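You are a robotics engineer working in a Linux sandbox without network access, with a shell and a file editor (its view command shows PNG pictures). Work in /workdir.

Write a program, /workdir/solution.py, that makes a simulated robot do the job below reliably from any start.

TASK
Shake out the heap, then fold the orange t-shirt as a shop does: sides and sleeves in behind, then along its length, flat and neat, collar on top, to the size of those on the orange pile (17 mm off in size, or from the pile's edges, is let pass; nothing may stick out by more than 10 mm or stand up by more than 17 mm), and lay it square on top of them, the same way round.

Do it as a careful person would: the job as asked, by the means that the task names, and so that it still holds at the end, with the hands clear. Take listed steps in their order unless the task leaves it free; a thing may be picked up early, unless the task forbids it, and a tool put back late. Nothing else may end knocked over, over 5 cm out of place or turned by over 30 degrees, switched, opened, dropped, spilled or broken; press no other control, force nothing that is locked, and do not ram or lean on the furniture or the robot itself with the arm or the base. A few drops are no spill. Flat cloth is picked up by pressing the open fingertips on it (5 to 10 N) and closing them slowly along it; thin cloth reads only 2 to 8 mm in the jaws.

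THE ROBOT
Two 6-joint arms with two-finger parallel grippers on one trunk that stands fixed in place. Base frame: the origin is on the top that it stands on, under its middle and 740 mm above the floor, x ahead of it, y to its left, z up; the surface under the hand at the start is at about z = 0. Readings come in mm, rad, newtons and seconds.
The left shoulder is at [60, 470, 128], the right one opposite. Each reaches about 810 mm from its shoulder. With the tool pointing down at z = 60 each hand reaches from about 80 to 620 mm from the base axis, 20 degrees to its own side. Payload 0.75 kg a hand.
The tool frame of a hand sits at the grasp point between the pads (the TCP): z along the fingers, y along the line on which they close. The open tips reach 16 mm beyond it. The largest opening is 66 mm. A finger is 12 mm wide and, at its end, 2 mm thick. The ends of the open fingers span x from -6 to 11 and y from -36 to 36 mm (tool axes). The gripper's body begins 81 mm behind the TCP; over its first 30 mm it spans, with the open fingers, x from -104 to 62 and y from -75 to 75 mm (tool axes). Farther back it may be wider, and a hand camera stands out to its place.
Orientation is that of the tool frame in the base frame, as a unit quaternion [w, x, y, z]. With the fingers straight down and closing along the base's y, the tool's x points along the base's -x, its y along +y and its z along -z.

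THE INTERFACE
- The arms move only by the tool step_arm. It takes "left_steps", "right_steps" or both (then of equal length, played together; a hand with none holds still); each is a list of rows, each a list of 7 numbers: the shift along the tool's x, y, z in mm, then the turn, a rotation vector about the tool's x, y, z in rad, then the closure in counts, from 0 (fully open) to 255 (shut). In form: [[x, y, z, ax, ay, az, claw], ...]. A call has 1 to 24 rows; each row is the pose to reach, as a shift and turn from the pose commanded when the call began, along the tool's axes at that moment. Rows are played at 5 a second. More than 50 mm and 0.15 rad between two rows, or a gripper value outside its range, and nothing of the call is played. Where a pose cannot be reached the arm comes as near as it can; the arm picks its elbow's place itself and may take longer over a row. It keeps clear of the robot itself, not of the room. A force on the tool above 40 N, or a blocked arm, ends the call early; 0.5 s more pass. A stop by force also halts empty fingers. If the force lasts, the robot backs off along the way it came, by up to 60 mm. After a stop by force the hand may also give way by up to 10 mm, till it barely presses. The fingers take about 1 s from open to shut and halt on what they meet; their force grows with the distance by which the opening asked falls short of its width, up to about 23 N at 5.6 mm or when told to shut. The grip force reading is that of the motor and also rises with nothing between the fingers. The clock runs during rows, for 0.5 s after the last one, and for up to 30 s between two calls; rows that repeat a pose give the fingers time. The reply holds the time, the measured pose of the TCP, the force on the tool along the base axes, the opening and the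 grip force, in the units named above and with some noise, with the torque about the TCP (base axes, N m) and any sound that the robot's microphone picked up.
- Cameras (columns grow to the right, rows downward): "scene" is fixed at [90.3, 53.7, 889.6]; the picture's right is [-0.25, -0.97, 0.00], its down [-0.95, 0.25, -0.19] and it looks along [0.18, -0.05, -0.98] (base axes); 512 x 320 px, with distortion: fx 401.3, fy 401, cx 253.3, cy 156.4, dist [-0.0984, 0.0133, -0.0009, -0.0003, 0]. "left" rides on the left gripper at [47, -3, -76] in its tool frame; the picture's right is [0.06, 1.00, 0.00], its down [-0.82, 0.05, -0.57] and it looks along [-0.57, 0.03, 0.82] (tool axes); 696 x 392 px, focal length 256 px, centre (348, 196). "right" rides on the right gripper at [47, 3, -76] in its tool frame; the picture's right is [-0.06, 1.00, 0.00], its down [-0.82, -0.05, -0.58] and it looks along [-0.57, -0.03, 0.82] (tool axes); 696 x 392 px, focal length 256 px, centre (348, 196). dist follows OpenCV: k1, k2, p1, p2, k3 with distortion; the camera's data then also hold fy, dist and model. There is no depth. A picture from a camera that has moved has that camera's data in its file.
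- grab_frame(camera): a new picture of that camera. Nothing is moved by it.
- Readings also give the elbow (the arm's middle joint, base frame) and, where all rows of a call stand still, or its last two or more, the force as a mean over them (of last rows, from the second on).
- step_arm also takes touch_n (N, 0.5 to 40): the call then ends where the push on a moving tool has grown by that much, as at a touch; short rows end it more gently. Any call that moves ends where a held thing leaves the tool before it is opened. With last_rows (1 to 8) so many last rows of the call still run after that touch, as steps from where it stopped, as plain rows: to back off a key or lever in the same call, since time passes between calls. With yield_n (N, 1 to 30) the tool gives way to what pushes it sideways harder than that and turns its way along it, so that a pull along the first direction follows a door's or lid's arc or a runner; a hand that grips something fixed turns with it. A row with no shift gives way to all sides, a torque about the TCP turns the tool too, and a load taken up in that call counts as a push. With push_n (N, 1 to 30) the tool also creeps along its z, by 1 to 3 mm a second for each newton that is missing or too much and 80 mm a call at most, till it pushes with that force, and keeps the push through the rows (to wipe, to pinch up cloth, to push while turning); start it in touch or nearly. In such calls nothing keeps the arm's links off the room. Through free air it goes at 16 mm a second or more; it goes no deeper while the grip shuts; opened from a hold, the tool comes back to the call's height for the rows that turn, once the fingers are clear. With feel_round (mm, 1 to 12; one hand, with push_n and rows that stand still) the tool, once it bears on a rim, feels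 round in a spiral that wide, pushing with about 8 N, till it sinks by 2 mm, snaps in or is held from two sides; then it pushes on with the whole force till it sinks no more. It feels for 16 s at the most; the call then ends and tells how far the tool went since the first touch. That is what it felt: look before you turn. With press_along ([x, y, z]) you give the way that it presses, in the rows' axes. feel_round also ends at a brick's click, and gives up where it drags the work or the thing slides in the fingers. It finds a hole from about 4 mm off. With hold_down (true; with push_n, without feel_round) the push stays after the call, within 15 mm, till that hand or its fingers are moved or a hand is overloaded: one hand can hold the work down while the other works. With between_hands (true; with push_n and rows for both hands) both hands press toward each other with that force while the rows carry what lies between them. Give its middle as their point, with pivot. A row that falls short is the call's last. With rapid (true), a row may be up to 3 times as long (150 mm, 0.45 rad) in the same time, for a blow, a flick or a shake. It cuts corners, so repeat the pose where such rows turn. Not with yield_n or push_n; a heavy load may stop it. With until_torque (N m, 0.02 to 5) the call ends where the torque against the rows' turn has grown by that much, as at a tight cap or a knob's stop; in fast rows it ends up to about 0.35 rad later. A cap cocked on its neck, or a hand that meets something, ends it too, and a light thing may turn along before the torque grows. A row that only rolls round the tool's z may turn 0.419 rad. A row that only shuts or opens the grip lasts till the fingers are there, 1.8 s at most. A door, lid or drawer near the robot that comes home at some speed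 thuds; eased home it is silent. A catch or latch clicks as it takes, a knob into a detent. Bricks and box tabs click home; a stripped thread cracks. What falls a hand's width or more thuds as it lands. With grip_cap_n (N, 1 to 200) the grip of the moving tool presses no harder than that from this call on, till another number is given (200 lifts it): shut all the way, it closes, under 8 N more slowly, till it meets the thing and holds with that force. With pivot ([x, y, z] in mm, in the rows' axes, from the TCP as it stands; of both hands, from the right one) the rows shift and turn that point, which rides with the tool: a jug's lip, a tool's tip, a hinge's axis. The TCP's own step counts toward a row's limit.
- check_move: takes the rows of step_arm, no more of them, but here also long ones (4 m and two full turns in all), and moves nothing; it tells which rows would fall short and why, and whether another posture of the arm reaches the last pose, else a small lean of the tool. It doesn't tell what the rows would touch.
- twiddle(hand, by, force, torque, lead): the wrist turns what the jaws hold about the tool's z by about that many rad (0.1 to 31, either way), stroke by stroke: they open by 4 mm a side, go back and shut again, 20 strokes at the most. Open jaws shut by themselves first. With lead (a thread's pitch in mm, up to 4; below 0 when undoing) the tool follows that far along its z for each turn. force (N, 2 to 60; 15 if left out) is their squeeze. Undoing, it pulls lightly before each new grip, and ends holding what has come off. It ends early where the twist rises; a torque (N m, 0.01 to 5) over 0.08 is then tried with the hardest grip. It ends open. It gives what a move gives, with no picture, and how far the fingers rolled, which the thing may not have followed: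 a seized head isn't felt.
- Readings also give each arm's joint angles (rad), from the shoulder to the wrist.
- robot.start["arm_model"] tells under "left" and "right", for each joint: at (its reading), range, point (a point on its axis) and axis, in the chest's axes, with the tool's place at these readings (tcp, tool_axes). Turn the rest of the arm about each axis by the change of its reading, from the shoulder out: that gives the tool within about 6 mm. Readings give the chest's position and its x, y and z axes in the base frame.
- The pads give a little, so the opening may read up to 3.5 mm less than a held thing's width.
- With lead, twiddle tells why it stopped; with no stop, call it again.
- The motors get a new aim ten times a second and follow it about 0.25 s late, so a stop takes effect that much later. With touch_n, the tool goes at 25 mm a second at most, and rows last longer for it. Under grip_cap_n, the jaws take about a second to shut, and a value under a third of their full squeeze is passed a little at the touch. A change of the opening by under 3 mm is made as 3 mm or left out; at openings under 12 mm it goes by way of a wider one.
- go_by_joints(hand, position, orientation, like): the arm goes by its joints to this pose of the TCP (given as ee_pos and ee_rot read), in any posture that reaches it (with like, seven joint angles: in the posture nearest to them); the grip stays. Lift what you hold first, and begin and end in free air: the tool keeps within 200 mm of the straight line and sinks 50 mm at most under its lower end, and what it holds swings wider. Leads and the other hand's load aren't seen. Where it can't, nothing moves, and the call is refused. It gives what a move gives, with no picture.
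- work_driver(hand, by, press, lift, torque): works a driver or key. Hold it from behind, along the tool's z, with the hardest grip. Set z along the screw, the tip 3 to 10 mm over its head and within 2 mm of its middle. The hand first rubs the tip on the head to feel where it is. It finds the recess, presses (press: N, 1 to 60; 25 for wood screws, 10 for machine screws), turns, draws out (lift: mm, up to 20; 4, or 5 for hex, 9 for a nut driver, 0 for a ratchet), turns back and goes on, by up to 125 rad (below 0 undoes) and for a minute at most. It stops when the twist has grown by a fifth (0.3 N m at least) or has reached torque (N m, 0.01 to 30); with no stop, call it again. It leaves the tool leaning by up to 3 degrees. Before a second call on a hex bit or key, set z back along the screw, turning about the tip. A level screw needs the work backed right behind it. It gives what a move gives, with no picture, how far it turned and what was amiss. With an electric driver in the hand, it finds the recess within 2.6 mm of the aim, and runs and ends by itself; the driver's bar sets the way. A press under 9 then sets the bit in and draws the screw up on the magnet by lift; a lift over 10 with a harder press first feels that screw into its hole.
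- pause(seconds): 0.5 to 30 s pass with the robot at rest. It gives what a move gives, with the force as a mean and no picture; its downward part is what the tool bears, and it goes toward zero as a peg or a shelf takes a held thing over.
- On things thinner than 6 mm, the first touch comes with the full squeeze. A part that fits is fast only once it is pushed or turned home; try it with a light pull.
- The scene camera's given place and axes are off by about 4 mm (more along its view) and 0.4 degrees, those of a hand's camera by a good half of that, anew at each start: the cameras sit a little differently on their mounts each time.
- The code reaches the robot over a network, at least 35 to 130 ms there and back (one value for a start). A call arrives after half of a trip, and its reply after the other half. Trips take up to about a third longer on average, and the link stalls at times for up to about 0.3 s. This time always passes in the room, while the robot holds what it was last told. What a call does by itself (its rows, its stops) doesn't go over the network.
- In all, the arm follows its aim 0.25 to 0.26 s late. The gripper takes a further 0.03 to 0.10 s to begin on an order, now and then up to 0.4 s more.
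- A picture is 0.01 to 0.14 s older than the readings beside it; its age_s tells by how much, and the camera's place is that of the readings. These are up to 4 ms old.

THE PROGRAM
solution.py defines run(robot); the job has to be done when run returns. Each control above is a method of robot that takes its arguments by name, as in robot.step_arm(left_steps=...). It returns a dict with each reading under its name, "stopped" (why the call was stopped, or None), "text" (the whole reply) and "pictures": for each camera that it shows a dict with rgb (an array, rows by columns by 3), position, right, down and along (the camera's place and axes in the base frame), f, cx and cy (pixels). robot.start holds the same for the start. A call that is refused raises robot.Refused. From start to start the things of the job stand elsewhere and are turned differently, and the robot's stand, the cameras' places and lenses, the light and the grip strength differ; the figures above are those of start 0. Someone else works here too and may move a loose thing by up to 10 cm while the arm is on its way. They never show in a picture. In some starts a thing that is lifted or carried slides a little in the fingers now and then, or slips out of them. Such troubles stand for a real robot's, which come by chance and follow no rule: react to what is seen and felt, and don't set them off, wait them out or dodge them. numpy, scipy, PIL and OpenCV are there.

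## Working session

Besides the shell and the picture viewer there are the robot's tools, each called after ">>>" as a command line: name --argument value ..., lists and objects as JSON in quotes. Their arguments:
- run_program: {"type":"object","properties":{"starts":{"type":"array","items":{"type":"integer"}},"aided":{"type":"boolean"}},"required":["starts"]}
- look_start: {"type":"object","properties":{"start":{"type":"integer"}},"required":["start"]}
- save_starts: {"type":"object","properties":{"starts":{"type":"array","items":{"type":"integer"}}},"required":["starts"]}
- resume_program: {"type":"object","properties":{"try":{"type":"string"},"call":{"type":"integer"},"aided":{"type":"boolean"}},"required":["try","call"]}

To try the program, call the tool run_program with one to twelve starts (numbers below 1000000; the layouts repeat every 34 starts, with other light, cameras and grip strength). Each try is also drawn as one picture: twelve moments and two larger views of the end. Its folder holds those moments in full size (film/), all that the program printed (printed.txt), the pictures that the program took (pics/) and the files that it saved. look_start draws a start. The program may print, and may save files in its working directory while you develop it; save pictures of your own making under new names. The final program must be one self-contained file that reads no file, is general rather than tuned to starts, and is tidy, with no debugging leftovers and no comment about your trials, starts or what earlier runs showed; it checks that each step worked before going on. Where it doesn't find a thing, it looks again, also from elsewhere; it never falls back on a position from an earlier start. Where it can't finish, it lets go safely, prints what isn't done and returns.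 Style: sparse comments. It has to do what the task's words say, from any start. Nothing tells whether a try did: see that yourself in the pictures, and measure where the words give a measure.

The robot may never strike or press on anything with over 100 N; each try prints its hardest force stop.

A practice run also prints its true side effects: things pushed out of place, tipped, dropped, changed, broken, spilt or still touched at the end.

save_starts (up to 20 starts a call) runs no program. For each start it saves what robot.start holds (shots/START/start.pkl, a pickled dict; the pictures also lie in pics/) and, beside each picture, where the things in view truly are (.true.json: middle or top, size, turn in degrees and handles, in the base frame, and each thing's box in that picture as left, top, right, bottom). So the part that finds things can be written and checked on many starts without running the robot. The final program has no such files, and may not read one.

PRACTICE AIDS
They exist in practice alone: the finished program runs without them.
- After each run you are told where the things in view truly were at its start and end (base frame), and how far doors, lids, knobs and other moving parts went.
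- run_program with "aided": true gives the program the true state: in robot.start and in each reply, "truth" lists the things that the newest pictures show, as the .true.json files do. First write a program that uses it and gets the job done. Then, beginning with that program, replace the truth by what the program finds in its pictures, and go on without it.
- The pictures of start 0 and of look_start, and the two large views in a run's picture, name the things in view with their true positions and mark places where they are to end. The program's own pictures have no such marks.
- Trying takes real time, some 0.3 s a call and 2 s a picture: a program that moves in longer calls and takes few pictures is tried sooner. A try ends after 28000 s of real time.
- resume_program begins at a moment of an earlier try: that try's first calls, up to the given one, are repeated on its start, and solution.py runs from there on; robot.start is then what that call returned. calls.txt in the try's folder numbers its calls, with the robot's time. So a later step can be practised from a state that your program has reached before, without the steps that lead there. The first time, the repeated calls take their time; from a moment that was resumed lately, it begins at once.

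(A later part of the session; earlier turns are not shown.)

```bash
cd /workdir && cat g/f_job.py | head -420
```

```text
def line_sites(hem, seam, u):
    return {"right": Site(hem, u, pitch=0.1, width=50, skew=0.2), "left": Site(seam, -u, pitch=0.1, width=50, skew=0.2)}


def flap_sites(hem, cuff, v):
    return {"right": Site(hem, -v, 1), "left": Site(cuff, -v, -1)}


def shoulder_sites(hands, points, u):
    """The grips at the far and the near shoulder, for the hands in that order."""
    return {h: Site(p, -u, SIDE[h], 0.4 if hands == HANDS else -0.3, width=VAR["width"], lean=0.12) for h, p in zip(hands, points)}


def fold_site(F, facing, lean=0.3, z=0.0):
    return Site(F.origin, F.u, facing, width=56, lean=lean, z=z)


def route(F, goal, via=None, lead=None, n=60):
    """The frames by which a folded shirt, towed by its fold, gets from F to the goal; its axle runs along a Bezier curve."""
    start, end = F.at(AXLE, 0), goal.at(AXLE, 0)
    span = norm(end - start)[..., None]
    lead = span / 4 if lead is None else lead
    points = np.stack(np.broadcast_arrays(start, start - np.minimum(span / 4, 50) * F.u, (start + end) / 2 + (0 if via is None else via), end + lead * goal.u, end))
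    t = np.linspace(0, 1, n + 1)[:, None]

    def bezier(P):
        k = np.arange(len(P))
        return np.tensordot([math.comb(k[-1], i) for i in k] * t**k * (1 - t) ** k[::-1], P, 1)

    return Frame(bezier(points), angle_of(bezier(np.diff(points, axis=0))) + math.pi / 2).moved(-AXLE)


def spaced(path):
    """The frames of a route, some 25 mm of the hand's way apart."""
    way = np.cumsum(norm(np.diff(path.origin, axis=0)))
    picks = np.searchsorted(way, np.linspace(0, way[-1], 2 + int(way[-1] / 25))[1:] - 1e-6) + 1
    return [Frame(path.origin[k], path.yaw[k]) for k in picks]


class Job(Hands):
    """The steps of the task. Left and right are swapped if need be, so that the pile always lies to the left."""

    def overhead(self, h, point):
        """A picture from the hand's camera, held over a point with the fingers swung out of its view."""
        yaw, pitch, z = (a.ravel() for a in np.meshgrid(np.arange(-2.4, 1.3, 0.3), (-0.8, -0.6, -0.4), (380, 420, 460)))
        R, out = tool(yaw * SIDE[h], pitch), point - SHOULDER[h][:2]
        point = point - unit(out) * max(norm(out) - 500, 0)
        tips = np.column_stack([np.tile(point, (len(z), 1)), z]) - R @ EYE
        P = self.room.best({h: (tips, R, 40 * (pitch + 0.8) + 0.1 * (460 - z) + 4 * abs(yaw + 0.9))}, via=())[h].but(grip=OPEN)
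        self.travel({h: P}, {h: P, "n": 2})
        return Picture(self.picture(h))

    def survey(self):
        self.park()
        pictures = [Picture(self.picture("scene"))]
        pile = spot_pile(pictures)
        for x, h in itertools.product((120, 330), HANDS):
            if not pile:
                pictures.append(self.overhead(h, vec(x, 230 * SIDE[h])))
                self.park()
                pile = spot_pile(pictures)
        if seen(pile, "the pile").origin[1] < 0:
            self.mirror()
            pile = Frame(pile.origin * (1, -1), -pile.yaw)
        self.scene = Picture(self.picture("scene"))
        self.room.limit, self.room.wall = find_limit(self.scene) or find_limit(self.overhead("right", vec(420, -150))) or (560, True)
        self.find_pile(pile)
        log("room", self.room.limit, self.room.wall, "mirrored", self.flip[1] < 0)  # DEBUG

    def find_pile(self, guess):
        """Finds the pile from above with a hand's camera and, where it shows, in the scene camera's picture."""
        above = self.overhead("left", guess.origin)
        pile = seen(spot_pile([above]), "the pile")
        if self.room.pile:
            pile = fit_pile(above, Frame(pile.origin, guess.yaw + wrap(4 * (pile.yaw - guess.yaw)) / 4))[0]
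        else:
            pile = toward_collar(above, fit_pile(above, pile)[0])
        self.room.pile, self.from_above = pile, (guess.origin, pile)
        self.park()
        fitted, share = fit_pile(Picture(self.picture("scene")), pile)
        if share > 0.5 and norm(fitted.origin - pile.origin) < 60:
            self.room.pile = fitted
        log("pile hand", pile.origin.round(), round(pile.yaw, 3), "scene", fitted.origin.round(), round(fitted.yaw, 3), round(share, 2))  # DEBUG

    def cost(self, F, cloth, *pairs, weight=1.0):
        """How badly the frames F suit cloth at these (s, t) and these pairs of ways, given in their axes."""
        room, total = self.room, 0
        for s, t in cloth:
            P = F.at(s, t)
            total += 0.5 * (15 - room.free(P)).clip(0) + 0.5 * (12 - room.off_board(P)).clip(0)
            total += 15 * (1 - np.mean([self.scene.at(P + by, 0, "seen") for by in (30 * X, -30 * X, 30 * Y, -30 * Y)], 0))
        for pair in pairs:
            ways = {h: w.ways(3, 5) if isinstance(w, Site) else w for h, w in pair.items()}
            total += weight * room.strain(ways, F, via=()).min((-1, -2))
        return total

    def plan(self):
        """Chooses where the shirt is laid down after each of its three hangs."""
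        def across(lean, *tips):
            return {h: leanings(vec(*tip), swung(tool(-SIDE[h] * math.pi / 2, 0.3), X, lean)) for h, tip in zip(HANDS, tips)}

        far_half = [HEM, CUFF, SEAM, COLLAR, ARMPIT, (280, 0)]
        line = line_sites(vec(91, 0), vec(91, 412), Y)
        self.shaken_at = self.room.place(lambda F: self.cost(
            F, [(105, 20), (160, 90), (40, 90), (0, -10), (230, 160)], across(0, (248, 230, 160), (248, -230, 160)),
            {"right": Site(vec(60, 95), heading(0.34), 1)}) + 0.15 * self.cost(F, [(-176, 140), (-200, 250)]), vec(215, -150), 0.35)
        self.spread_at = self.room.place(lambda F: self.cost(
            F, far_half + [COLLAR * (1, -1), SEAM * (1, -1), HEM * (1, -1), (450, 91), (-40, -143), (350, -255)], line,
            across(0, (-250, 330, 14), (-143, -30, 20))) + self.cost(
            F, [], across(0.9, (250, 300, 470), (250, 0, 450)), weight=0.2), vec(310, -340), 0.1)
        self.folded_at = self.room.place(lambda F: self.cost(
            F, far_half + [(s, -92) for s in (-30, 100, 415, 450)] + [(450, 75)], flap_sites(vec(154, 17), CUFF[::-1], X),
            across(0.4, (-92, 430, 12), (-92, -15, 12))) + self.cost(
            F, [], across(0.6, (245, 400, 350), (245, 15, 350)), line, weight=0.2) + self.third_costs(F, (190, 260)).min((0, 1)),
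            vec(270, -350), 0.1)

    def third_costs(self, F, drags):
        """How badly a strip at F suits the third fold, by the order of the hands and by how far it is first drawn along."""
        def held(sites, s, z):
            return {h: leanings(vec(site.edge[0], s, z), edge_tool(-math.pi / 2, site.facing, 0, site.pitch), 0.3, 0.9) for h, site in sites.items()}

        costs = []
        for hands in (HANDS, HANDS[::-1]):
            sites = shoulder_sites(hands, (vec(75, 423), vec(-75, 423)), Y)
            grips = self.cost(F, [], sites)
            costs.append([grips + 0.02 * drag + self.cost(F.moved(drag), [(190, t) for t in (-92, 0, 92)] + [(215, 0)], held(sites, -30, 20))
                          + self.cost(F.moved(drag), [], held(sites, 280, 200), weight=0.5) for drag in drags])
        return np.array(costs)

    def look(self, z=4.0, hands=HANDS):
        """The map and outline of the shirt; a hand's camera adds what the scene camera cannot show."""
        self.park(hands)
        view = Map([Picture(self.picture("scene"))], z, self.room.pile)
        outline = view.outline(vec(280, -80), 480)
        for h in hands[::-1]:
            if outline is None:
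                hidden = vec(330, 150 * SIDE[h])[None]
            else:
                hidden = outline[~np.all([view.shows(outline + 9 * d) for d in (X, Y, -X, -Y)], 0)]
            if outline is None or (len(hidden) > 25 and len(hands) == 2):
                point = hidden[len(hidden) // 2]
                h = "left" if point[1] > 0 else "right"
                log("    hidden", point.round())  # DEBUG
                view.add(self.overhead(h, np.minimum(point, (self.room.limit - 110, 999))), point)
                outline = view.outline(vec(280, -80), 480)
        return view, seen(outline, "the shirt")

    def farthest_out(self, F, t, *stations):
        """The hands' distance from the frame's axis, cut down to what their reach and the table's end allow."""
        end = min(self.room.limit + (-35 if self.room.wall else 25), 630)
        while t > 150 and any(F.at(s, t)[0] > end or norm(xyz(F.at(s, t), z) - SHOULDER[h]) > 790 for h, (s, z) in zip(HANDS, stations)):
            t -= 5
        return t

    def shake_out(self):
        """Lifts the heap by its farthest ends, shakes it and lays it down; the left hand keeps its end."""
        view, outline = self.look(8)
        tag("heap")  # DEBUG
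        ends, sites = sorted(farthest_ends(outline), key=lambda p: -p[1]), {}
        for h, p, q in zip(HANDS, ends, ends[::-1]):
            middle = corner(view, p)
            inward = unit(unit(middle - p) + unit(q - p))
            sites[h] = Site(middle - 18 * inward, inward, pitch=0.3, depth=18, skew=0.7)
        self.grab(view, sites, 70)
        F = self.shaken_at

        def pair(centre, apart, z):
            return {h: self.aim(h, xyz(centre + SIDE[h] * apart / 2 * F.u, z), tool(F.yaw - 1.5 * SIDE[h], 0.6)) for h in HANDS}

        middle, top = np.mean(ends, 0), F.at(34, 103)
        forward = np.clip(200 - middle[0], 0, 150) * X
        self.move({h: self.aim(h, self.cmd[h].tip + xyz(forward, 60), self.cmd[h].R) for h in HANDS},
                  pair((middle + forward + top) / 2, max(300, norm(ends[0] - ends[1])), 260), pair(top, 400, 400), pair(top, 460, 410))
        self.shake((0, 0, -70), (0, 0, 0), (0, 0, -70))
        self.move(*[pair(F.at(0, t), 460, z) for t, z in ((-15, 350), (-5, 315), (136, 216), (248, 160))])
        self.holding.discard("right")
        self.move({"right": self.cmd["right"].but(grip=OPEN, by=xyz(-3 * F.u, 3))})

    def spread(self):
        """Takes the hem's corner under the held cuff, shakes the shirt between the two and lays it out flat."""
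        view, outline = self.look(hands=("right",))
        tag("dropped")  # DEBUG
        s, t = self.shaken_at.of(outline)
        tip = outline[np.argmax(0.5 * s - t)]
        n = turned(unit(corner(view, tip, 60) - tip), math.pi / 4)
        hem, out = seen(view.edge(tip - 45 * left_of(n) + 30 * n, -n, 30, 70), "the hem")
        side = seen(view.rim(hem - 14 * out, -left_of(out), 90), "the hem's corner")
        self.grab(view, {"right": Site(side + 14 * out + 16 * left_of(out), -out, 1)}, 40)
        F = self.spread_at

        def hang(s, hem, cuff, lean=0.0, pitch=0.3, apart=312):
            span = math.sqrt(apart**2 - norm(vec(*hem) - cuff) ** 2)
            return {"right": self.aim("right", xyz(F.at(s, hem[0]), hem[1]), swung(edge_tool(F.yaw + math.pi / 2, 1, 0.5 + pitch), F.v, lean)),
                    "left": self.aim("left", xyz(F.at(s + span, cuff[0]), cuff[1]), swung(tool(F.yaw - math.pi / 2, pitch), F.v, lean))}

        self.move(hang(0, (-60, 220), (60, 260), apart=295), hang(-45, (20, 505), (20, 419), pitch=0.5))
        self.shake(*[xyz(k * 50 * F.v, -10) for k in (-1, 1, -1, 1)], *[(0, 0, z) for z in (0, -90, 0, -90)])
        far, tilt = self.farthest_out(F, 270, (305, 460), (0, 470)), 0.3
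        z, rise = 425 + 150 * tilt, 312 * math.sin(0.27 - tilt)
        self.move(hang(0, (far, z), (far, z + rise), 0.5), *[
            hang(0, (far - (far + 143) * k**0.85, (z - 20) * (1 - k) + 14), (far - (far + 235) * k**0.85, (z - 20 + rise) * (1 - k) + 14),
                 0.5 * (1 - k), 0.3 * (1 - k), 312 - 8 * k) for k in np.linspace(0.1, 1, 7)])
        self.release({"right": -F.u, "left": unit(F.u - 0.5 * F.v)}, 26)

    def flat_shirt(self, guess):
        """Looks at the shirt laid out. Gives its map, outline, a frame on its far side and the collar's far point."""
        view, outline = self.look()
        F, fit = fit_shirt(view, guess)
        tag("flat")  # DEBUG
        log("fit", round(fit, 2), F.origin.round(), round(F.yaw, 2))  # DEBUG
        if fit < 0.55:
            raise Failed("the shirt does not lie spread out")
        side, out = seen(view.edge(F.at(120, 100), F.v, 85, 110), "the shirt's side")
        G = Frame(side, angle_of(out))
        return view, outline, G, collar_point(outline, G, -103)

    def turn_over(self, view, G, collar):
        """Lifts the shirt by the line of the first fold and lays it on its other face, the side and sleeve on top."""
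        inside = -G.of(collar)[1]
        t = 48 - inside if 94 < inside < 112 else -55
        hem, seam = (seen(view.rim(G.at(s, t), k * G.u, 220), "the shirt's end") for s, k in ((0, -1), (180, 1)))
        log("line", round(t), "collar", round(inside), "length", round(norm(hem - seam)))  # DEBUG
        self.grab(view, line_sites(hem, seam, G.u), 40)
        F, apart = self.folded_at, self.stretch(415)

        def line(s, t, z, lean):
            return {h: self.aim(h, xyz(F.at(s + apart * (h == "left"), t), z), swung(tool(F.yaw - SIDE[h] * math.pi / 2, 0.3), F.v, lean))
                    for h in HANDS}

        self.move(line(-10, 60, 400, 0))
        self.shake((0, 0, -70), (0, 0, 0), (0, 0, -70))
        far = self.farthest_out(F, 245, (400, 350), (0, 350))
        self.move(line(15, far - 5, 370, 0.3), line(15, far, 335, 0.3),
                  *[line(15, far - (far + 77) * k**0.85, 320 * (1 - k) + 26, 0.3 + 0.2 * k) for k in np.linspace(0.1, 1, 6)])
        self.settle({h: xyz(self.cmd[h].tip[:2] - 15 * F.v, 9) for h in HANDS})
        self.release({h: SIDE[h] * F.u for h in HANDS}, 34)

    def first_fold(self):
        """Turns the shirt over until it lies face down with its near side folded in."""
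        view, outline, G, collar = self.flat_shirt(self.spread_at)
        face_up = neckline(view, collar, G) > 0.02
        log("neckline", round(neckline(view, collar, G), 4))  # DEBUG
        for _ in range(4):
            self.turn_over(view, G, collar)
            view, outline, G, collar = self.flat_shirt(self.folded_at)
            # The sleeve folded in may hide the neckline, so what showed before the turn counts as well.
            face_up = not face_up or neckline(view, collar, G) > 0.025
            log("neckline", round(neckline(view, collar, G), 4))  # DEBUG
            if not face_up:
                return view, outline
        raise Failed("the shirt does not come to lie face down")

    def second_fold(self, view, outline):
        """Folds the far side and sleeve in. Gives a frame on the middle line of the strip."""
        near, out = seen(view.edge(self.folded_at.at(205, -30), -self.folded_at.v, 160, 130), "the first fold")
        F = Frame(near, angle_of(-out))
        cuff = outline[np.argmax(F.of(outline)[1])]
        hem = seen(view.edge(F.at(-100, 190), -F.u, 30, 170), "the hem")
        side = seen(view.edge(hem[0] + 60 * F.u, F.v, 45, 130), "the shirt's side")
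        cuff = seen(view.rim(cuff - VAR["cuff"] * F.u - 60 * F.v, F.v, 80), "the cuff")
        sites = flap_sites(meet(hem, side) + 17 * F.u, cuff - 2 * F.v, F.v)
        log("hem corner", round(F.of(sites["right"].edge)[1]), "cuff", round(F.of(cuff)[1]))  # DEBUG
        grips = self.grab(view, sites, 25)
        starts, ends = {h: edge - depth * F.v for h, (edge, depth) in grips.items()}, {}
        for h, taken_up, down in (("right", 26, 0), ("left", *VAR["sleeve"])):
            ends[h] = grips[h][0] - (2 * (F.of(sites[h].edge)[1] - WIDTH) - taken_up) * F.v - down * F.u

        def arc(h, a):
            z = 16 + 10 * a / math.pi + 0.8 * (norm(ends[h] - starts[h]) / 2 - 10) * math.sin(a)
            return self.aim(h, xyz(starts[h] + (ends[h] - starts[h]) * (1 - math.cos(a)) / 2, z),
                            edge_tool(F.yaw + math.pi, -SIDE[h], 0.15 - 0.7 * a / math.pi, 0.1))

        self.move(*[{h: arc(h, a) for h in HANDS} for a in np.linspace(0.13, 0.93, 7) * math.pi])
        self.settle({"right": xyz(ends["right"], 12), "left": xyz(ends["left"], 22)})
        self.release({h: -F.v for h in HANDS}, 32, 30)
        return Frame(F.at(0, WIDTH / 2), F.yaw)

    def measure(self, F, half, z):
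        """Looks at the folded shirt round F. Gives its map, a frame in the middle of the end away from the collar, its length and width."""
        view, outline = self.look(z)
        far, near = (seen(view.edge(F.origin, k * F.v, half, 150), "a side of the shirt") for k in (1, -1))
        middle = (far[0] + near[0]) / 2, unit(far[1] - near[1])
        end = seen(view.edge(middle[0], -left_of(middle[1]), 60, 300), "the end of the shirt")
        F = Frame(meet(end, middle), angle_of(middle[1]))
        return view, F, F.of(outline)[0].max(), (far[0] - near[0]) @ F.v

    def corners(self, view, F, s, way, inset):
        """The points, `inset` from the far and the near side, of the end that lies the given way from `s`."""
        sides = (seen(view.edge(F.at(s, 0), k * F.v, 25, 150), "a side of the shirt")[0] - k * inset * F.v for k in (1, -1))
        return [seen(view.rim(p, way * F.u, 110), "a corner of the shirt") for p in sides]

    def third_fold(self, F):
        """Draws the strip along by its shoulders and folds them over onto the hem. Gives a frame in the middle, u toward the collar."""
        view, F, length, width = self.measure(F, 150, 7)
        tag("strip")  # DEBUG
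        drags = np.arange(130, 311, 20)
        costs = self.third_costs(Frame(F.origin[None], vec(F.yaw)), drags)[..., 0]
        order, k = np.unravel_index(costs.argmin(), costs.shape)
        log("strip", round(length), round(width), "order", order, "drag", drags[k], "cost", round(costs.min()))  # DEBUG
        sites = shoulder_sites(HANDS[::1 - 2 * order], self.corners(view, F, length - 65, 1, VAR["inset"]), F.u)
        held = {h: F.of(edge - depth * F.u - self.offset[h]) for h, (edge, depth) in self.grab(view, sites).items()}
        grip = np.mean([s for s, _ in held.values()])
        log("held", np.round(list(held.values())).tolist())  # DEBUG

        def shoulders(G, s, z, over=0.0, lean=0.2):
            return {h: self.aim(h, xyz(G.at(s + (m - grip) * (1 - 2 * over), t + np.sign(t)) + self.offset[h], z),
                                edge_tool(G.yaw - math.pi / 2, sites[h].facing, lean, sites[h].pitch)) for h, (m, t) in held.items()}

        ahead = grip - 110 + drags[k]
        self.move(shoulders(F, max(ahead - 70, grip - 30), 120), shoulders(F, ahead, 200))
        G = follow(view, Map([Picture(self.picture("scene"))], 7), *(F.moved(s, 0, math.pi) for s in (0, drags[k]))).moved(0, 0, -math.pi)
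        tag("dragged")  # DEBUG
        log("moved", np.round(F.of(G.origin)), round(G.yaw - F.yaw, 3))  # DEBUG
        fold = length - LENGTH - VAR["roll"]
        flap = grip - fold - 41
        self.move(shoulders(G, fold + 60, 190, lean=0.1), *[
            shoulders(G, fold - flap * math.sin(a) ** VAR["arc"], 28 + (flap - 10) * math.cos(a) ** VAR["arc"], math.sin(a), -0.5 * math.sin(a))
            for a in (0, 0.35, 0.65, 0.9, 1.15, 1.4)])
        self.settle({h: P.tip for h, P in shoulders(G, fold - flap, 20, 1).items()})
        snap(self, "folded")  # DEBUG
        self.release({h: -G.u for h in HANDS}, VAR["open"], 36)
        return G.moved(fold - LENGTH / 2, 0, math.pi)

    def place(self, length):
        """The frame of a folded shirt that lies square on the pile."""
        return Frame(self.room.pile.at(0, 5 - length / 2), self.room.pile.yaw - math.pi / 2)

    def plan_tow(self, F, home):
        """Chooses the curve to the last straight run, that run's length, and which way the hand faces."""
        room, offsets = self.room, np.arange(-300, 301, 75)
        run, lead, x, y = (a.ravel() for a in np.meshgrid((80, 120, 170, 230, 300), (30, 90, 160), offsets, offsets))
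        via = np.column_stack([x, y])
        path = route(F, home.moved(run), via, lead[:, None], 20)
        turn, step = wrap(np.diff(path.yaw, axis=0)), norm(np.diff(path.at(AXLE, 0), axis=0))
        left = run + np.cumsum(step[::-1], 0)[::-1]
        cost = 0.02 * left[0] + (abs(turn) * (8 + 30 * np.exp(-left / AXLE)) + 300 * turn**2 / (step + 40 * abs(turn))).sum(0)
        sides = np.array([path.at(s, t) for s in (0, 100, 210) for t in (-95, 95)])
        cost += 0.7 * (-room.free(sides, 75)).clip(0).max((0, 1)) + 25 * (room.off_board(sides[2:]) < 0).mean((0, 1))
        costs, rest = [], home.moved(np.multiply.outer((0.5, 0), run))
        path = Frame(np.concatenate([path.origin, rest.origin]), np.concatenate([path.yaw, np.full((2, len(run)), home.yaw)]))
        for facing in (1, -1):
            roll = np.unwrap(wrap(path.yaw + (1 - facing) * math.pi / 2 - angle_of(path.origin - SHOULDER["left"][:2])), axis=0)
            hand = leanings(vec(0, 20, 70), edge_tool(math.pi / 2, facing, 0.3), 0.3, 0.3)
            strain = room.strain({"left": hand}, Frame(path.origin[::2], path.yaw[::2]), ()).min((-1, -2))
            costs.append(cost + strain.max(0) + 200 * (abs(roll).max(0) - 2.65).clip(0))
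        facing, k = np.unravel_index(np.argmin(costs), (2, len(run)))
        log("tow run", run[k], "lead", lead[k], "via", via[k], "facing", facing, "cost", round(np.min(costs)))  # DEBUG
        JOB.append((F, home, run[k], via[k], lead[k]))  # DEBUG
        return (via[k], lead[k]), run[k], 1 - 2 * facing

    def sight(self, h, pose):
        """Holds the empty hand over this pose at the pile; gives by how much its camera sees the pile shifted."""
        pile, near = self.room.pile, pose.tip[:2]
        self.hover({h: pose.but(grip=OPEN)}, 34)
        shift = fit_pile(Picture(self.picture(h)), pile, near)[0].at(*pile.of(near)) - near
        self.rise([h])
        log("    sight", pose.tip.round(), shift.round())  # DEBUG
        return shift

    def trailing(self, G, length, width):
        """The frame of the shirt in tow, put right by where the scene camera shows the sides of its collar end."""
        s = length - 50
        view = Map([Picture(self.picture("scene"))], self.room.surface(G.at(s, 0)) + 14)
        tag("towing")  # DEBUG
        sides = [view.edge(G.at(s, 0), k * G.v, 12, 160) for k in (1, -1)]
        t = [G.of(side[0])[1] for side in sides if side]
        log("    tail", np.round(t), "frame", G.origin.round(), round(G.yaw, 3))  # DEBUG
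        if len(t) < 2 or abs(t[0] - t[1] - width) > 25:
            return G
        return G.moved(0, 0, -np.mean(t) / s)

    def tow(self, F):
        """Takes the folded shirt by the middle of its fold and draws it up onto the pile from the collar's end."""
        h, room = "left", self.room
        self.find_pile(room.pile)
        view, F, length, width = self.measure(F, 60, 15)
        tag("stack")  # DEBUG
        log("stack", round(length), round(width), F.origin.round(), round(F.yaw, 2))  # DEBUG
        home = self.place(length)
        curve, run, facing = self.plan_tow(F, home)
        shift = self.sight(h, room.best({h: fold_site(home, facing, VAR["lay"], PILE_TOP).ways()})[h])
        view, F, length, width = self.measure(F.moved(length / 2), 60, 15)
        tag("ready")  # DEBUG
        middle = np.mean([F.of(seen(view.edge(F.at(45, 0), k * F.v, 20, 150), "a side of the shirt")[0])[1] for k in (1, -1)])
        edge, depth = self.grab(view, {h: fold_site(F.moved(0, middle), facing)}, 25)[h]
        hitch, R = (depth, F.of(edge - self.offset[h])[1] - middle), spin("ZY", -F.yaw, 0) @ self.cmd[h].R
        height = VAR["low"]

        def pose(G, z, lean=0.0):
            return {h: self.aim(h, xyz(G.at(*hitch) + shift, z), swung(spin("ZY", G.yaw, 0) @ R, G.u, lean))}

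        for stop in (run, *(s for s in (160, 80) if s < run - 50), 0):
            legs, sag = [], np.clip(self.cmd[h].tip[2] - self.tip(h)[2], 0, 20)
            for G in spaced(route(F, home.moved(stop), *curve)):
                height = max(height, np.interp(room.off_board(G.at(0, vec(-95, 0, 95))).min(), (20, 80), (VAR["high"], 0)))
                up = 1 if stop else min(norm(G.origin - home.origin) / 70, 1)
                legs.append(pose(G, up * (height + sag) + (1 - up) * (PILE_TOP + 24), (1 - up) * (VAR["lay"] - 0.3)))
            if curve:
                legs.insert(0, {h: Pose(xyz(self.cmd[h].tip, legs[0][h].tip[2]), self.cmd[h].R)})
            self.move(*legs)
            if stop:
                F, curve = self.trailing(Frame(G.origin + self.tip(h)[:2] - legs[-1][h].tip[:2], G.yaw), length, width), ()
        self.settle({h: xyz(legs[-1][h].tip, PILE_TOP + 17)})
        snap(self, "landed", h)  # DEBUG
        self.laid = True
        self.release({h: -home.u}, VAR["free"], 34)

    def inspect(self):
        """Looks at the pile from above. Gives how far anything stands out over each of its four edges."""
        self.park()
        snap(self, "laid")  # DEBUG
        point, pile = self.from_above
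        outline = seen(Map([self.overhead("left", point)], PILE_TOP + 12).outline(pile.origin, 380), "the pile")
        over = [((outline - pile.at(0, 5)) @ d).max() - size / 2 for d, size in zip((pile.u, pile.v, -pile.u, -pile.v), (*FOLDED[::-1],) * 2)]
        log("over", np.round(over))  # DEBUG
        self.park()
        snap(self, "end")  # DEBUG
        return over
```

```bash
cd /workdir && sed -n 420,470p g/f_job.py; cat g/b_see.py g/c_find.py
```

```text
        return over

    def put_down(self):
        """Lowers whatever the hands hold, lets go of it and clears them away."""
        hands, self.holding = [h for h in self.holding if self.opening(h) >= 1.2], set()
        low = {h: self.aim(h, xyz(self.cmd[h].tip, min(self.cmd[h].tip[2], 95)), self.cmd[h].R) for h in hands}
        if low:
            self.go(self.room.apart(low))
        self.go({**{h: self.cmd[h].but(grip=OPEN) for h in HANDS}, "n": 3})
        self.rise(HANDS)
        with contextlib.suppress(Failed):
            self.park()


def run(robot):
    job = Job(robot)
    begin(robot, job)  # DEBUG
    try:
        job.survey()
        job.plan()
    except Failed as trouble:
        print(f"Nothing is done: {trouble}.")
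        return
    for _ in range(VAR["rounds"]):
        try:
            job.shake_out()
            job.spread()
            strip = job.second_fold(*job.first_fold())
            job.tow(job.third_fold(strip))
            job.inspect()
            return
        except (Failed, robot.Refused) as trouble:
            print(f"Trouble: {trouble}.")
            log("TROUBLE", trouble)  # DEBUG
            job.put_down()
            if job.now["time"] > 100:  # DEBUG
                break  # DEBUG
            if job.laid:
                break
    print("Not done: the shirt does not lie neatly folded on the pile.")


def project(cam, P):
    P = P - cam["position"]
    z = np.maximum(P @ cam["along"], 1e-3)
    x, y = P @ cam["right"] / z, P @ cam["down"] / z
    if cam.get("dist") is not None:
        k1, k2, p1, p2, k3 = cam["dist"]
        r2 = np.minimum(x * x + y * y, 2.0)
        g = 1 + r2 * (k1 + r2 * (k2 + r2 * k3))
        x, y = x * g + 2 * p1 * x * y + p2 * (r2 + 2 * x * x), y * g + p1 * (r2 + 2 * y * y) + 2 * p2 * x * y
    return np.stack([cam["f"] * x + cam["cx"], cam.get("fy", cam["f"]) * y + cam["cy"]], -1)


def patch(centre, radius, res=2.0, yaw=0.0):
    """A square grid of table points; its first index runs along `yaw`, its second to the left of that."""
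    k = np.arange(-radius, radius + res / 2, res)
    return centre + k[:, None, None] * heading(yaw) + k[None, :, None] * left_of(heading(yaw))


def depth_in(P, centre, yaw, size):
    """How far points lie inside a rectangle; negative outside it."""
    d = heading(yaw)
    a, b = size[0] / 2 - abs((P - centre) @ d), size[1] / 2 - abs((P - centre) @ left_of(d))
    return np.where((a < 0) & (b < 0), -np.hypot(a, b), np.minimum(a, b))


def climb(score, start, steps, rounds=5):
    """Pattern search for the maximum of `score`."""
    x, best = np.array(start, float), score(np.array(start, float))
    for steps in np.multiply.outer(0.5 ** np.arange(rounds), np.diag(steps)):
        for _ in range(12):
            value, y = max(((score(x + s), x + s) for s in (*steps, *-steps)), key=lambda o: o[0])
            if value <= best:
                break
            best, x = value, y
    return x, best


class Picture:
    """A camera picture sorted into layers: +1 where orange (or blue), -1 where not, 0 where the robot hides it."""

    def __init__(self, cam):
        self.cam = cam
        rgb = cv2.GaussianBlur(cam["rgb"].astype(np.float32), (0, 0), 0.7) + 3
        warm, bright = np.log(rgb[..., 0] / rgb[..., 2]), rgb.max(-1)
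        light = np.percentile(bright, 85)
        plain = (bright > 0.45 * light) & (warm > -0.25) & (warm < 0.5)
        warm -= np.median(warm[plain]) if plain.sum() > 500 else 0.1
        orange, blue = np.clip((warm - 0.45) / 0.25, -1, 1), np.clip((-warm - 0.25) / 0.12, -1, 1)
        dark = (bright < 0.36 * light) & (orange < 0.5) & ((blue < 0.5) | (bright < 0.2 * light))
        dark = cv2.dilate(cv2.morphologyEx(dark.astype(np.uint8), cv2.MORPH_OPEN, np.ones((3, 3))), np.ones((5, 5)))
        seen = 1 - dark.astype(np.float32)
        self.layers = {"orange": orange * seen, "blue": blue * seen, "seen": seen, "light": np.log(rgb[..., 0])}

    def at(self, P, z, layer="orange"):
        uv = project(self.cam, np.concatenate([P, np.full(P.shape[:-1] + (1,), z)], -1)).clip(-9, 9999).astype(np.float32)
        uv = uv.reshape(-1, P.shape[-2] if P.ndim > 1 else 1, 2)
        return cv2.remap(self.layers[layer], uv, None, cv2.INTER_LINEAR).reshape(P.shape[:-1])

    def lifted(self, P, z, to):
        """Where the sight lines to points at height z pass the height `to`."""
        eye = self.cam["position"]
        return eye[:2] + (P - eye[:2]) * (eye[2] - to) / (eye[2] - z)


class Map:
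    """Pictures read as one map at height z: +1 on the shirt, -1 off it, 0 where none shows it."""

    def __init__(self, pictures, z=4.0, pile=None):
        self.pictures, self.z, self.pile = list(pictures), z, pile

    def at(self, P, layer="orange"):
        found, unseen = np.zeros(P.shape[:-1], np.float32), np.ones(P.shape[:-1], bool)
        for picture in self.pictures:
            value, seen = picture.at(P, self.z, layer), picture.at(P, self.z, "seen") > 0.99
            if self.pile and layer == "orange":
                size = (self.pile.origin, self.pile.yaw, PILE + 30)
                value[np.maximum(depth_in(P, *size), depth_in(picture.lifted(P, self.z, PILE_TOP), *size)) > 0] = -1
            found[unseen & seen] = value[unseen & seen]
            unseen &= ~seen
        return found

    def add(self, picture, centre):
        """Adds a hand's picture, its camera turned so that it agrees with the others round `centre`."""
        P, cam = patch(centre, 200, 5.0), picture.cam
        known = self.at(P)

        def agreement(turn):
            Q = Rotation.from_rotvec(turn).as_matrix()
            picture.cam = {**cam, **{k: Q @ cam[k] for k in ("right", "down", "along")}}
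            return (picture.at(P, self.z) * known - abs(picture.at(P, self.z) * known)).sum() - 3e3 * turn @ turn

        agreement(climb(agreement, (0, 0, 0), (0.04, 0.04, 0.04))[0])
        self.pictures.append(picture)

    def shows(self, P):
        return self.at(P, "seen") > 0.5

    def rim(self, inside, out, far=120):
        """Where the cloth ends on the way from `inside` along `out`; None if that is not seen."""
        s = self.at(inside + np.arange(0, far, 1.0)[:, None] * out)
        off = np.flatnonzero(np.convolve(s < -0.3, np.ones(6), "valid") == 6)
        on = np.flatnonzero(s[:off[0]] > 0.2) if len(off) else []
        if not len(on) or off[0] - on[-1] > 8:
            return None
        return inside + (on[-1] + off[0]) / 2 * out

    def edge(self, inside, out, half, far=120):
        """A straight piece of outline as (point, outward normal), sought across +-half; None if not seen."""
        along = left_of(out)
        found = [self.rim(inside + s * along, out, far) for s in np.linspace(-half, half, 21)]
        found = np.array([p - inside for p in found if p is not None]).reshape(-1, 2)
        if len(found) < 8:
            return None
        s, d = found @ along, found @ out
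        i, j = np.triu_indices(len(s), 3)
        slope = np.median((d[j] - d[i]) / (s[j] - s[i]))
        return inside + np.median(d - slope * s) * out, unit(out - slope * along)

    def outline(self, centre, radius, res=1.5):
        """The outline of the largest piece of cloth round `centre`; None if there is none."""
        mask = cv2.morphologyEx((self.at(patch(centre, radius, res)) > 0).astype(np.uint8), cv2.MORPH_OPEN, np.ones((3, 3)))
        largest = max(cv2.findContours(mask, cv2.RETR_EXTERNAL, cv2.CHAIN_APPROX_NONE)[0], key=cv2.contourArea, default=None)
        if largest is None or cv2.contourArea(largest) * res**2 < 2500:
            return None
        return largest[:, 0, ::-1] * res - radius + centre


def meet(a, b):
    return np.linalg.solve(np.array([a[1], b[1]]), [a[0] @ a[1], b[0] @ b[1]])


def shift_between(wide, close, centre, guess, reach=34, radius=70):
    """How far from its place in `wide` the outline round `centre` lies in `close`."""
    near = patch(centre, radius)
    known = (wide.at(near) * np.exp(-norm(near - centre) ** 2 / (2 * 36.0**2))).astype(np.float32)
    shifts, best = patch(vec(0, 0), reach), (-np.inf, guess)
    for yaw in (0, -0.05, 0.05, -0.1, 0.1):
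        seen = close.at(patch(centre + guess, radius + reach, yaw=yaw))
        fit = cv2.matchTemplate(seen, known, cv2.TM_CCORR) - cv2.matchTemplate(abs(seen), abs(known), cv2.TM_CCORR)
        fit = fit / (abs(known).sum() + 1) - 2e-5 * norm(shifts) ** 2 - 0.6 * yaw**2
        k = np.unravel_index(fit.argmax(), fit.shape)
        if fit[k] > best[0]:
            best = fit[k], guess + turned(shifts[k], yaw)
    return best[1]


def follow(before, after, F, guess):
    """Where the end of cloth at the origin of F has gone from one map to the next."""
    s, t = np.meshgrid(np.arange(-150, 40, 3.0), np.arange(-130, 131, 3.0))
    known = before.at(F.at(s, t))

    def score(x):
        both = known * after.at(guess.moved(x[0], x[1], x[2] / 100).at(s, t))
        return (both - abs(both)).sum() - 0.02 * (x * x) @ (1, 1, 30)

    x = climb(score, (0, 0, 0), (12, 12, 6))[0]
    return guess.moved(x[0], x[1], x[2] / 100)


def find_limit(picture):
    """How far ahead the table reaches and whether a wall stands there; None if that is not seen."""
    xs = np.arange(400, 800, 2.0)
    P = np.stack(np.meshgrid(xs, np.arange(-420, 420, 6.0), indexing="ij"), -1)
    bare = (picture.at(P, 0) < -0.99) & (picture.at(P, 0, "blue") < -0.5)
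    slope = np.diff(picture.at(P, 0, "light"), axis=0)
    light = np.cumsum([np.median(s[m]) if m.sum() > 5 else 0 for s, m in zip(slope, bare[1:] & bare[:-1])])
    fallen = np.flatnonzero(light[:-18] - light[18:] > 0.15)
    if not len(fallen):
        return None
    k = fallen[0] + 18
    low = k + np.argmin(light[k:k + 12])
    if light[k - 6] - light[k] > 0.12 and light[low:low + 12].max() - light[low] < 0.06:
        return xs[k], False
    return xs[low], True


def spot_pile(pictures):
    """A rough place for the pile, by the blue board under it; None if no board is in view."""
    P, T = patch(vec(200, 0), 700, 6.0), patch(vec(0, 0), 198, 6.0)
    view = Map(pictures, 15)
    orange, blue = view.at(P), view.at(P, "blue")
    bare = ((orange < 0) & (blue < 0)).astype(np.float32)
    if (blue > 0.5).sum() < 25:
        return None
    best = (0, None)
    for yaw in np.arange(0, math.pi, 0.13):
        board, shirts = (np.clip(depth_in(T, 0, yaw, size) / 6 + 0.5, 0, 1).astype(np.float32) for size in (BOARD, PILE))
        rim, middle, wrong = (cv2.matchTemplate(a, b, cv2.TM_CCORR) for a, b in (
            (blue.clip(0), 2 * board - 3 * shirts), (orange.clip(0), shirts), (bare, board)))
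        fit = np.minimum(rim + 0.3 * middle, 4 * np.minimum(rim, middle)) - wrong
        k = np.unravel_index(fit.argmax(), fit.shape)
        if fit[k] > best[0]:
            best = fit[k], Frame(P[k[0] + 33, k[1] + 33], yaw)
    return best[1]


def fit_pile(picture, guess, near=None, trust=1.0):
    """The pile's frame that best explains its silhouette, all round or close to one point, and the share of it seen."""
    P = patch(guess.origin, 200, 2.5) if near is None else patch(near, 110, 2.0)
    P = P[abs(depth_in(picture.lifted(P, 30, 30), guess.origin, guess.yaw, PILE)) < 60]
    weight = 1.0 if near is None else np.exp(-norm(P - near) ** 2 / (2 * 55.0**2))
    seen, levels = picture.at(P[None], 30)[0] * weight, [picture.lifted(P, 30, z) for z in (19, 41)]
    pivot = guess.origin if near is None else near

    def frame(x):
        return Frame(pivot + x[:2] + turned(guess.origin - pivot, x[2] / 100), guess.yaw + x[2] / 100)

    def score(x):
        F = frame(x)
        depth = np.maximum(*(depth_in(Q, F.origin, F.yaw, PILE) for Q in levels))
        return seen @ np.clip(depth / 4, -1, 1) - 0.02 * trust * (x * x) @ (1, 1, 3)

    F = frame(climb(score, (0, 0, 0), (8, 8, 6))[0])
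    rim = abs(depth_in(P, F.origin, F.yaw, PILE)) < 12
    return F, float((picture.at(P[None], 30, "seen")[0][rim] > 0.5).mean()) if rim.any() else 0.0


def toward_collar(picture, pile):
    """The pile's frame with v toward the collar, which is the end that shows dark lines."""
    lines = []
    for F in (pile, Frame(pile.origin, wrap(pile.yaw + math.pi))):
        P = patch(F.at(0, 60), 36, 1.5, F.yaw)
        light = picture.at(P, PILE_TOP, "light")
        light = cv2.GaussianBlur(light, (0, 0), 1.5) - cv2.GaussianBlur(light, (0, 0), 5)
        cloth = cv2.erode(picture.at(P, PILE_TOP), np.ones((17, 17))) > 0.5
        lines.append((light[cloth].std() if cloth.mean() > 0.2 else 0.015, F))
    log("collar lines", [round(float(v), 4) for v, _ in lines])  # DEBUG
    return max(lines, key=lambda o: o[0])[1]


def farthest_ends(outline):
    hull = cv2.convexHull(outline.astype(np.float32))[:, 0].astype(float)
    i, j = np.unravel_index(norm(hull[:, None] - hull).argmax(), (len(hull),) * 2)
    return hull[i], hull[j]


def corner(view, tip, radius=32):
    """The middle of the cloth round a corner of its outline."""
    P = patch(tip, radius)
    P = P[(view.at(P) > 0) & (norm(P - tip) < radius)]
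    return P.mean(0) if len(P) else tip


def fit_shirt(view, guess):
    """The frame (origin in the middle of the hem) that fits the shirt's far half, and how well, up to 1."""
    line = np.array([(0, 0), HEM, ARMPIT, CUFF_LOW, CUFF, SEAM, COLLAR])
    marks, signs = [], []
    for a, b, weight in zip(line, line[1:], (0.7, 1, 0.3, 0.3, 0.5, 1)):
        along = a + np.arange(0, 1, 6 / norm(b - a))[:, None] * (b - a)
        for off in (-26, -14, -5, 5, 14, 26):
            marks.append(along + off * left_of(unit(b - a)))
            signs.append(np.full(len(along), -weight * np.sign(off)))
    marks, signs = np.concatenate(marks), np.concatenate(signs)
    middle = guess.at(200, 120)

    def frame(x):
        return Frame(middle + x[:2] + turned(guess.origin - middle, x[2] / 200), guess.yaw + x[2] / 200)

    def score(x):
        return view.at(frame(x).at(*marks.T)) @ signs / abs(signs).sum()

    starts = sorted(itertools.product(range(-100, 101, 25), range(-100, 101, 25), range(-120, 121, 30)), key=lambda x: -score(vec(*x)))
    x, fit = max((climb(score, x, (10, 10, 10), 4) for x in starts[:4]), key=lambda o: o[1])
    return frame(x), fit


def collar_point(outline, F, t):
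    """The point of the collar that stands out most, looked for about `t` from the frame's axis."""
    s, across = F.of(outline)
    return outline[np.argmax(np.where(abs(across - t) < 32, s + 0.05 * across, -1e9))]


def neckline(view, point, F):
    """How clearly the deep neckline of the shirt's front runs from the collar's far point."""
    best = 0.0
    for skew, depth in itertools.product((-0.15, 0, 0.15), (56, 64, 72)):
        G = Frame(point, F.yaw + skew)
        r, a = np.meshgrid(np.linspace(0.65, 1.4, 26), np.linspace(0.4, 1.15, 16))
        P = G.at(-depth * r * np.sin(a), 56 * (r * np.cos(a) - 1))
        light = cv2.blur(view.at(P, "light"), (3, 3))
        for k in range(9, 16):
            dip = np.minimum(light[:, k - 7:k - 3].max(1), light[:, k + 4:k + 8].max(1)) - light[:, k]
            best = max(best, np.percentile(dip, 25))
    return best
```

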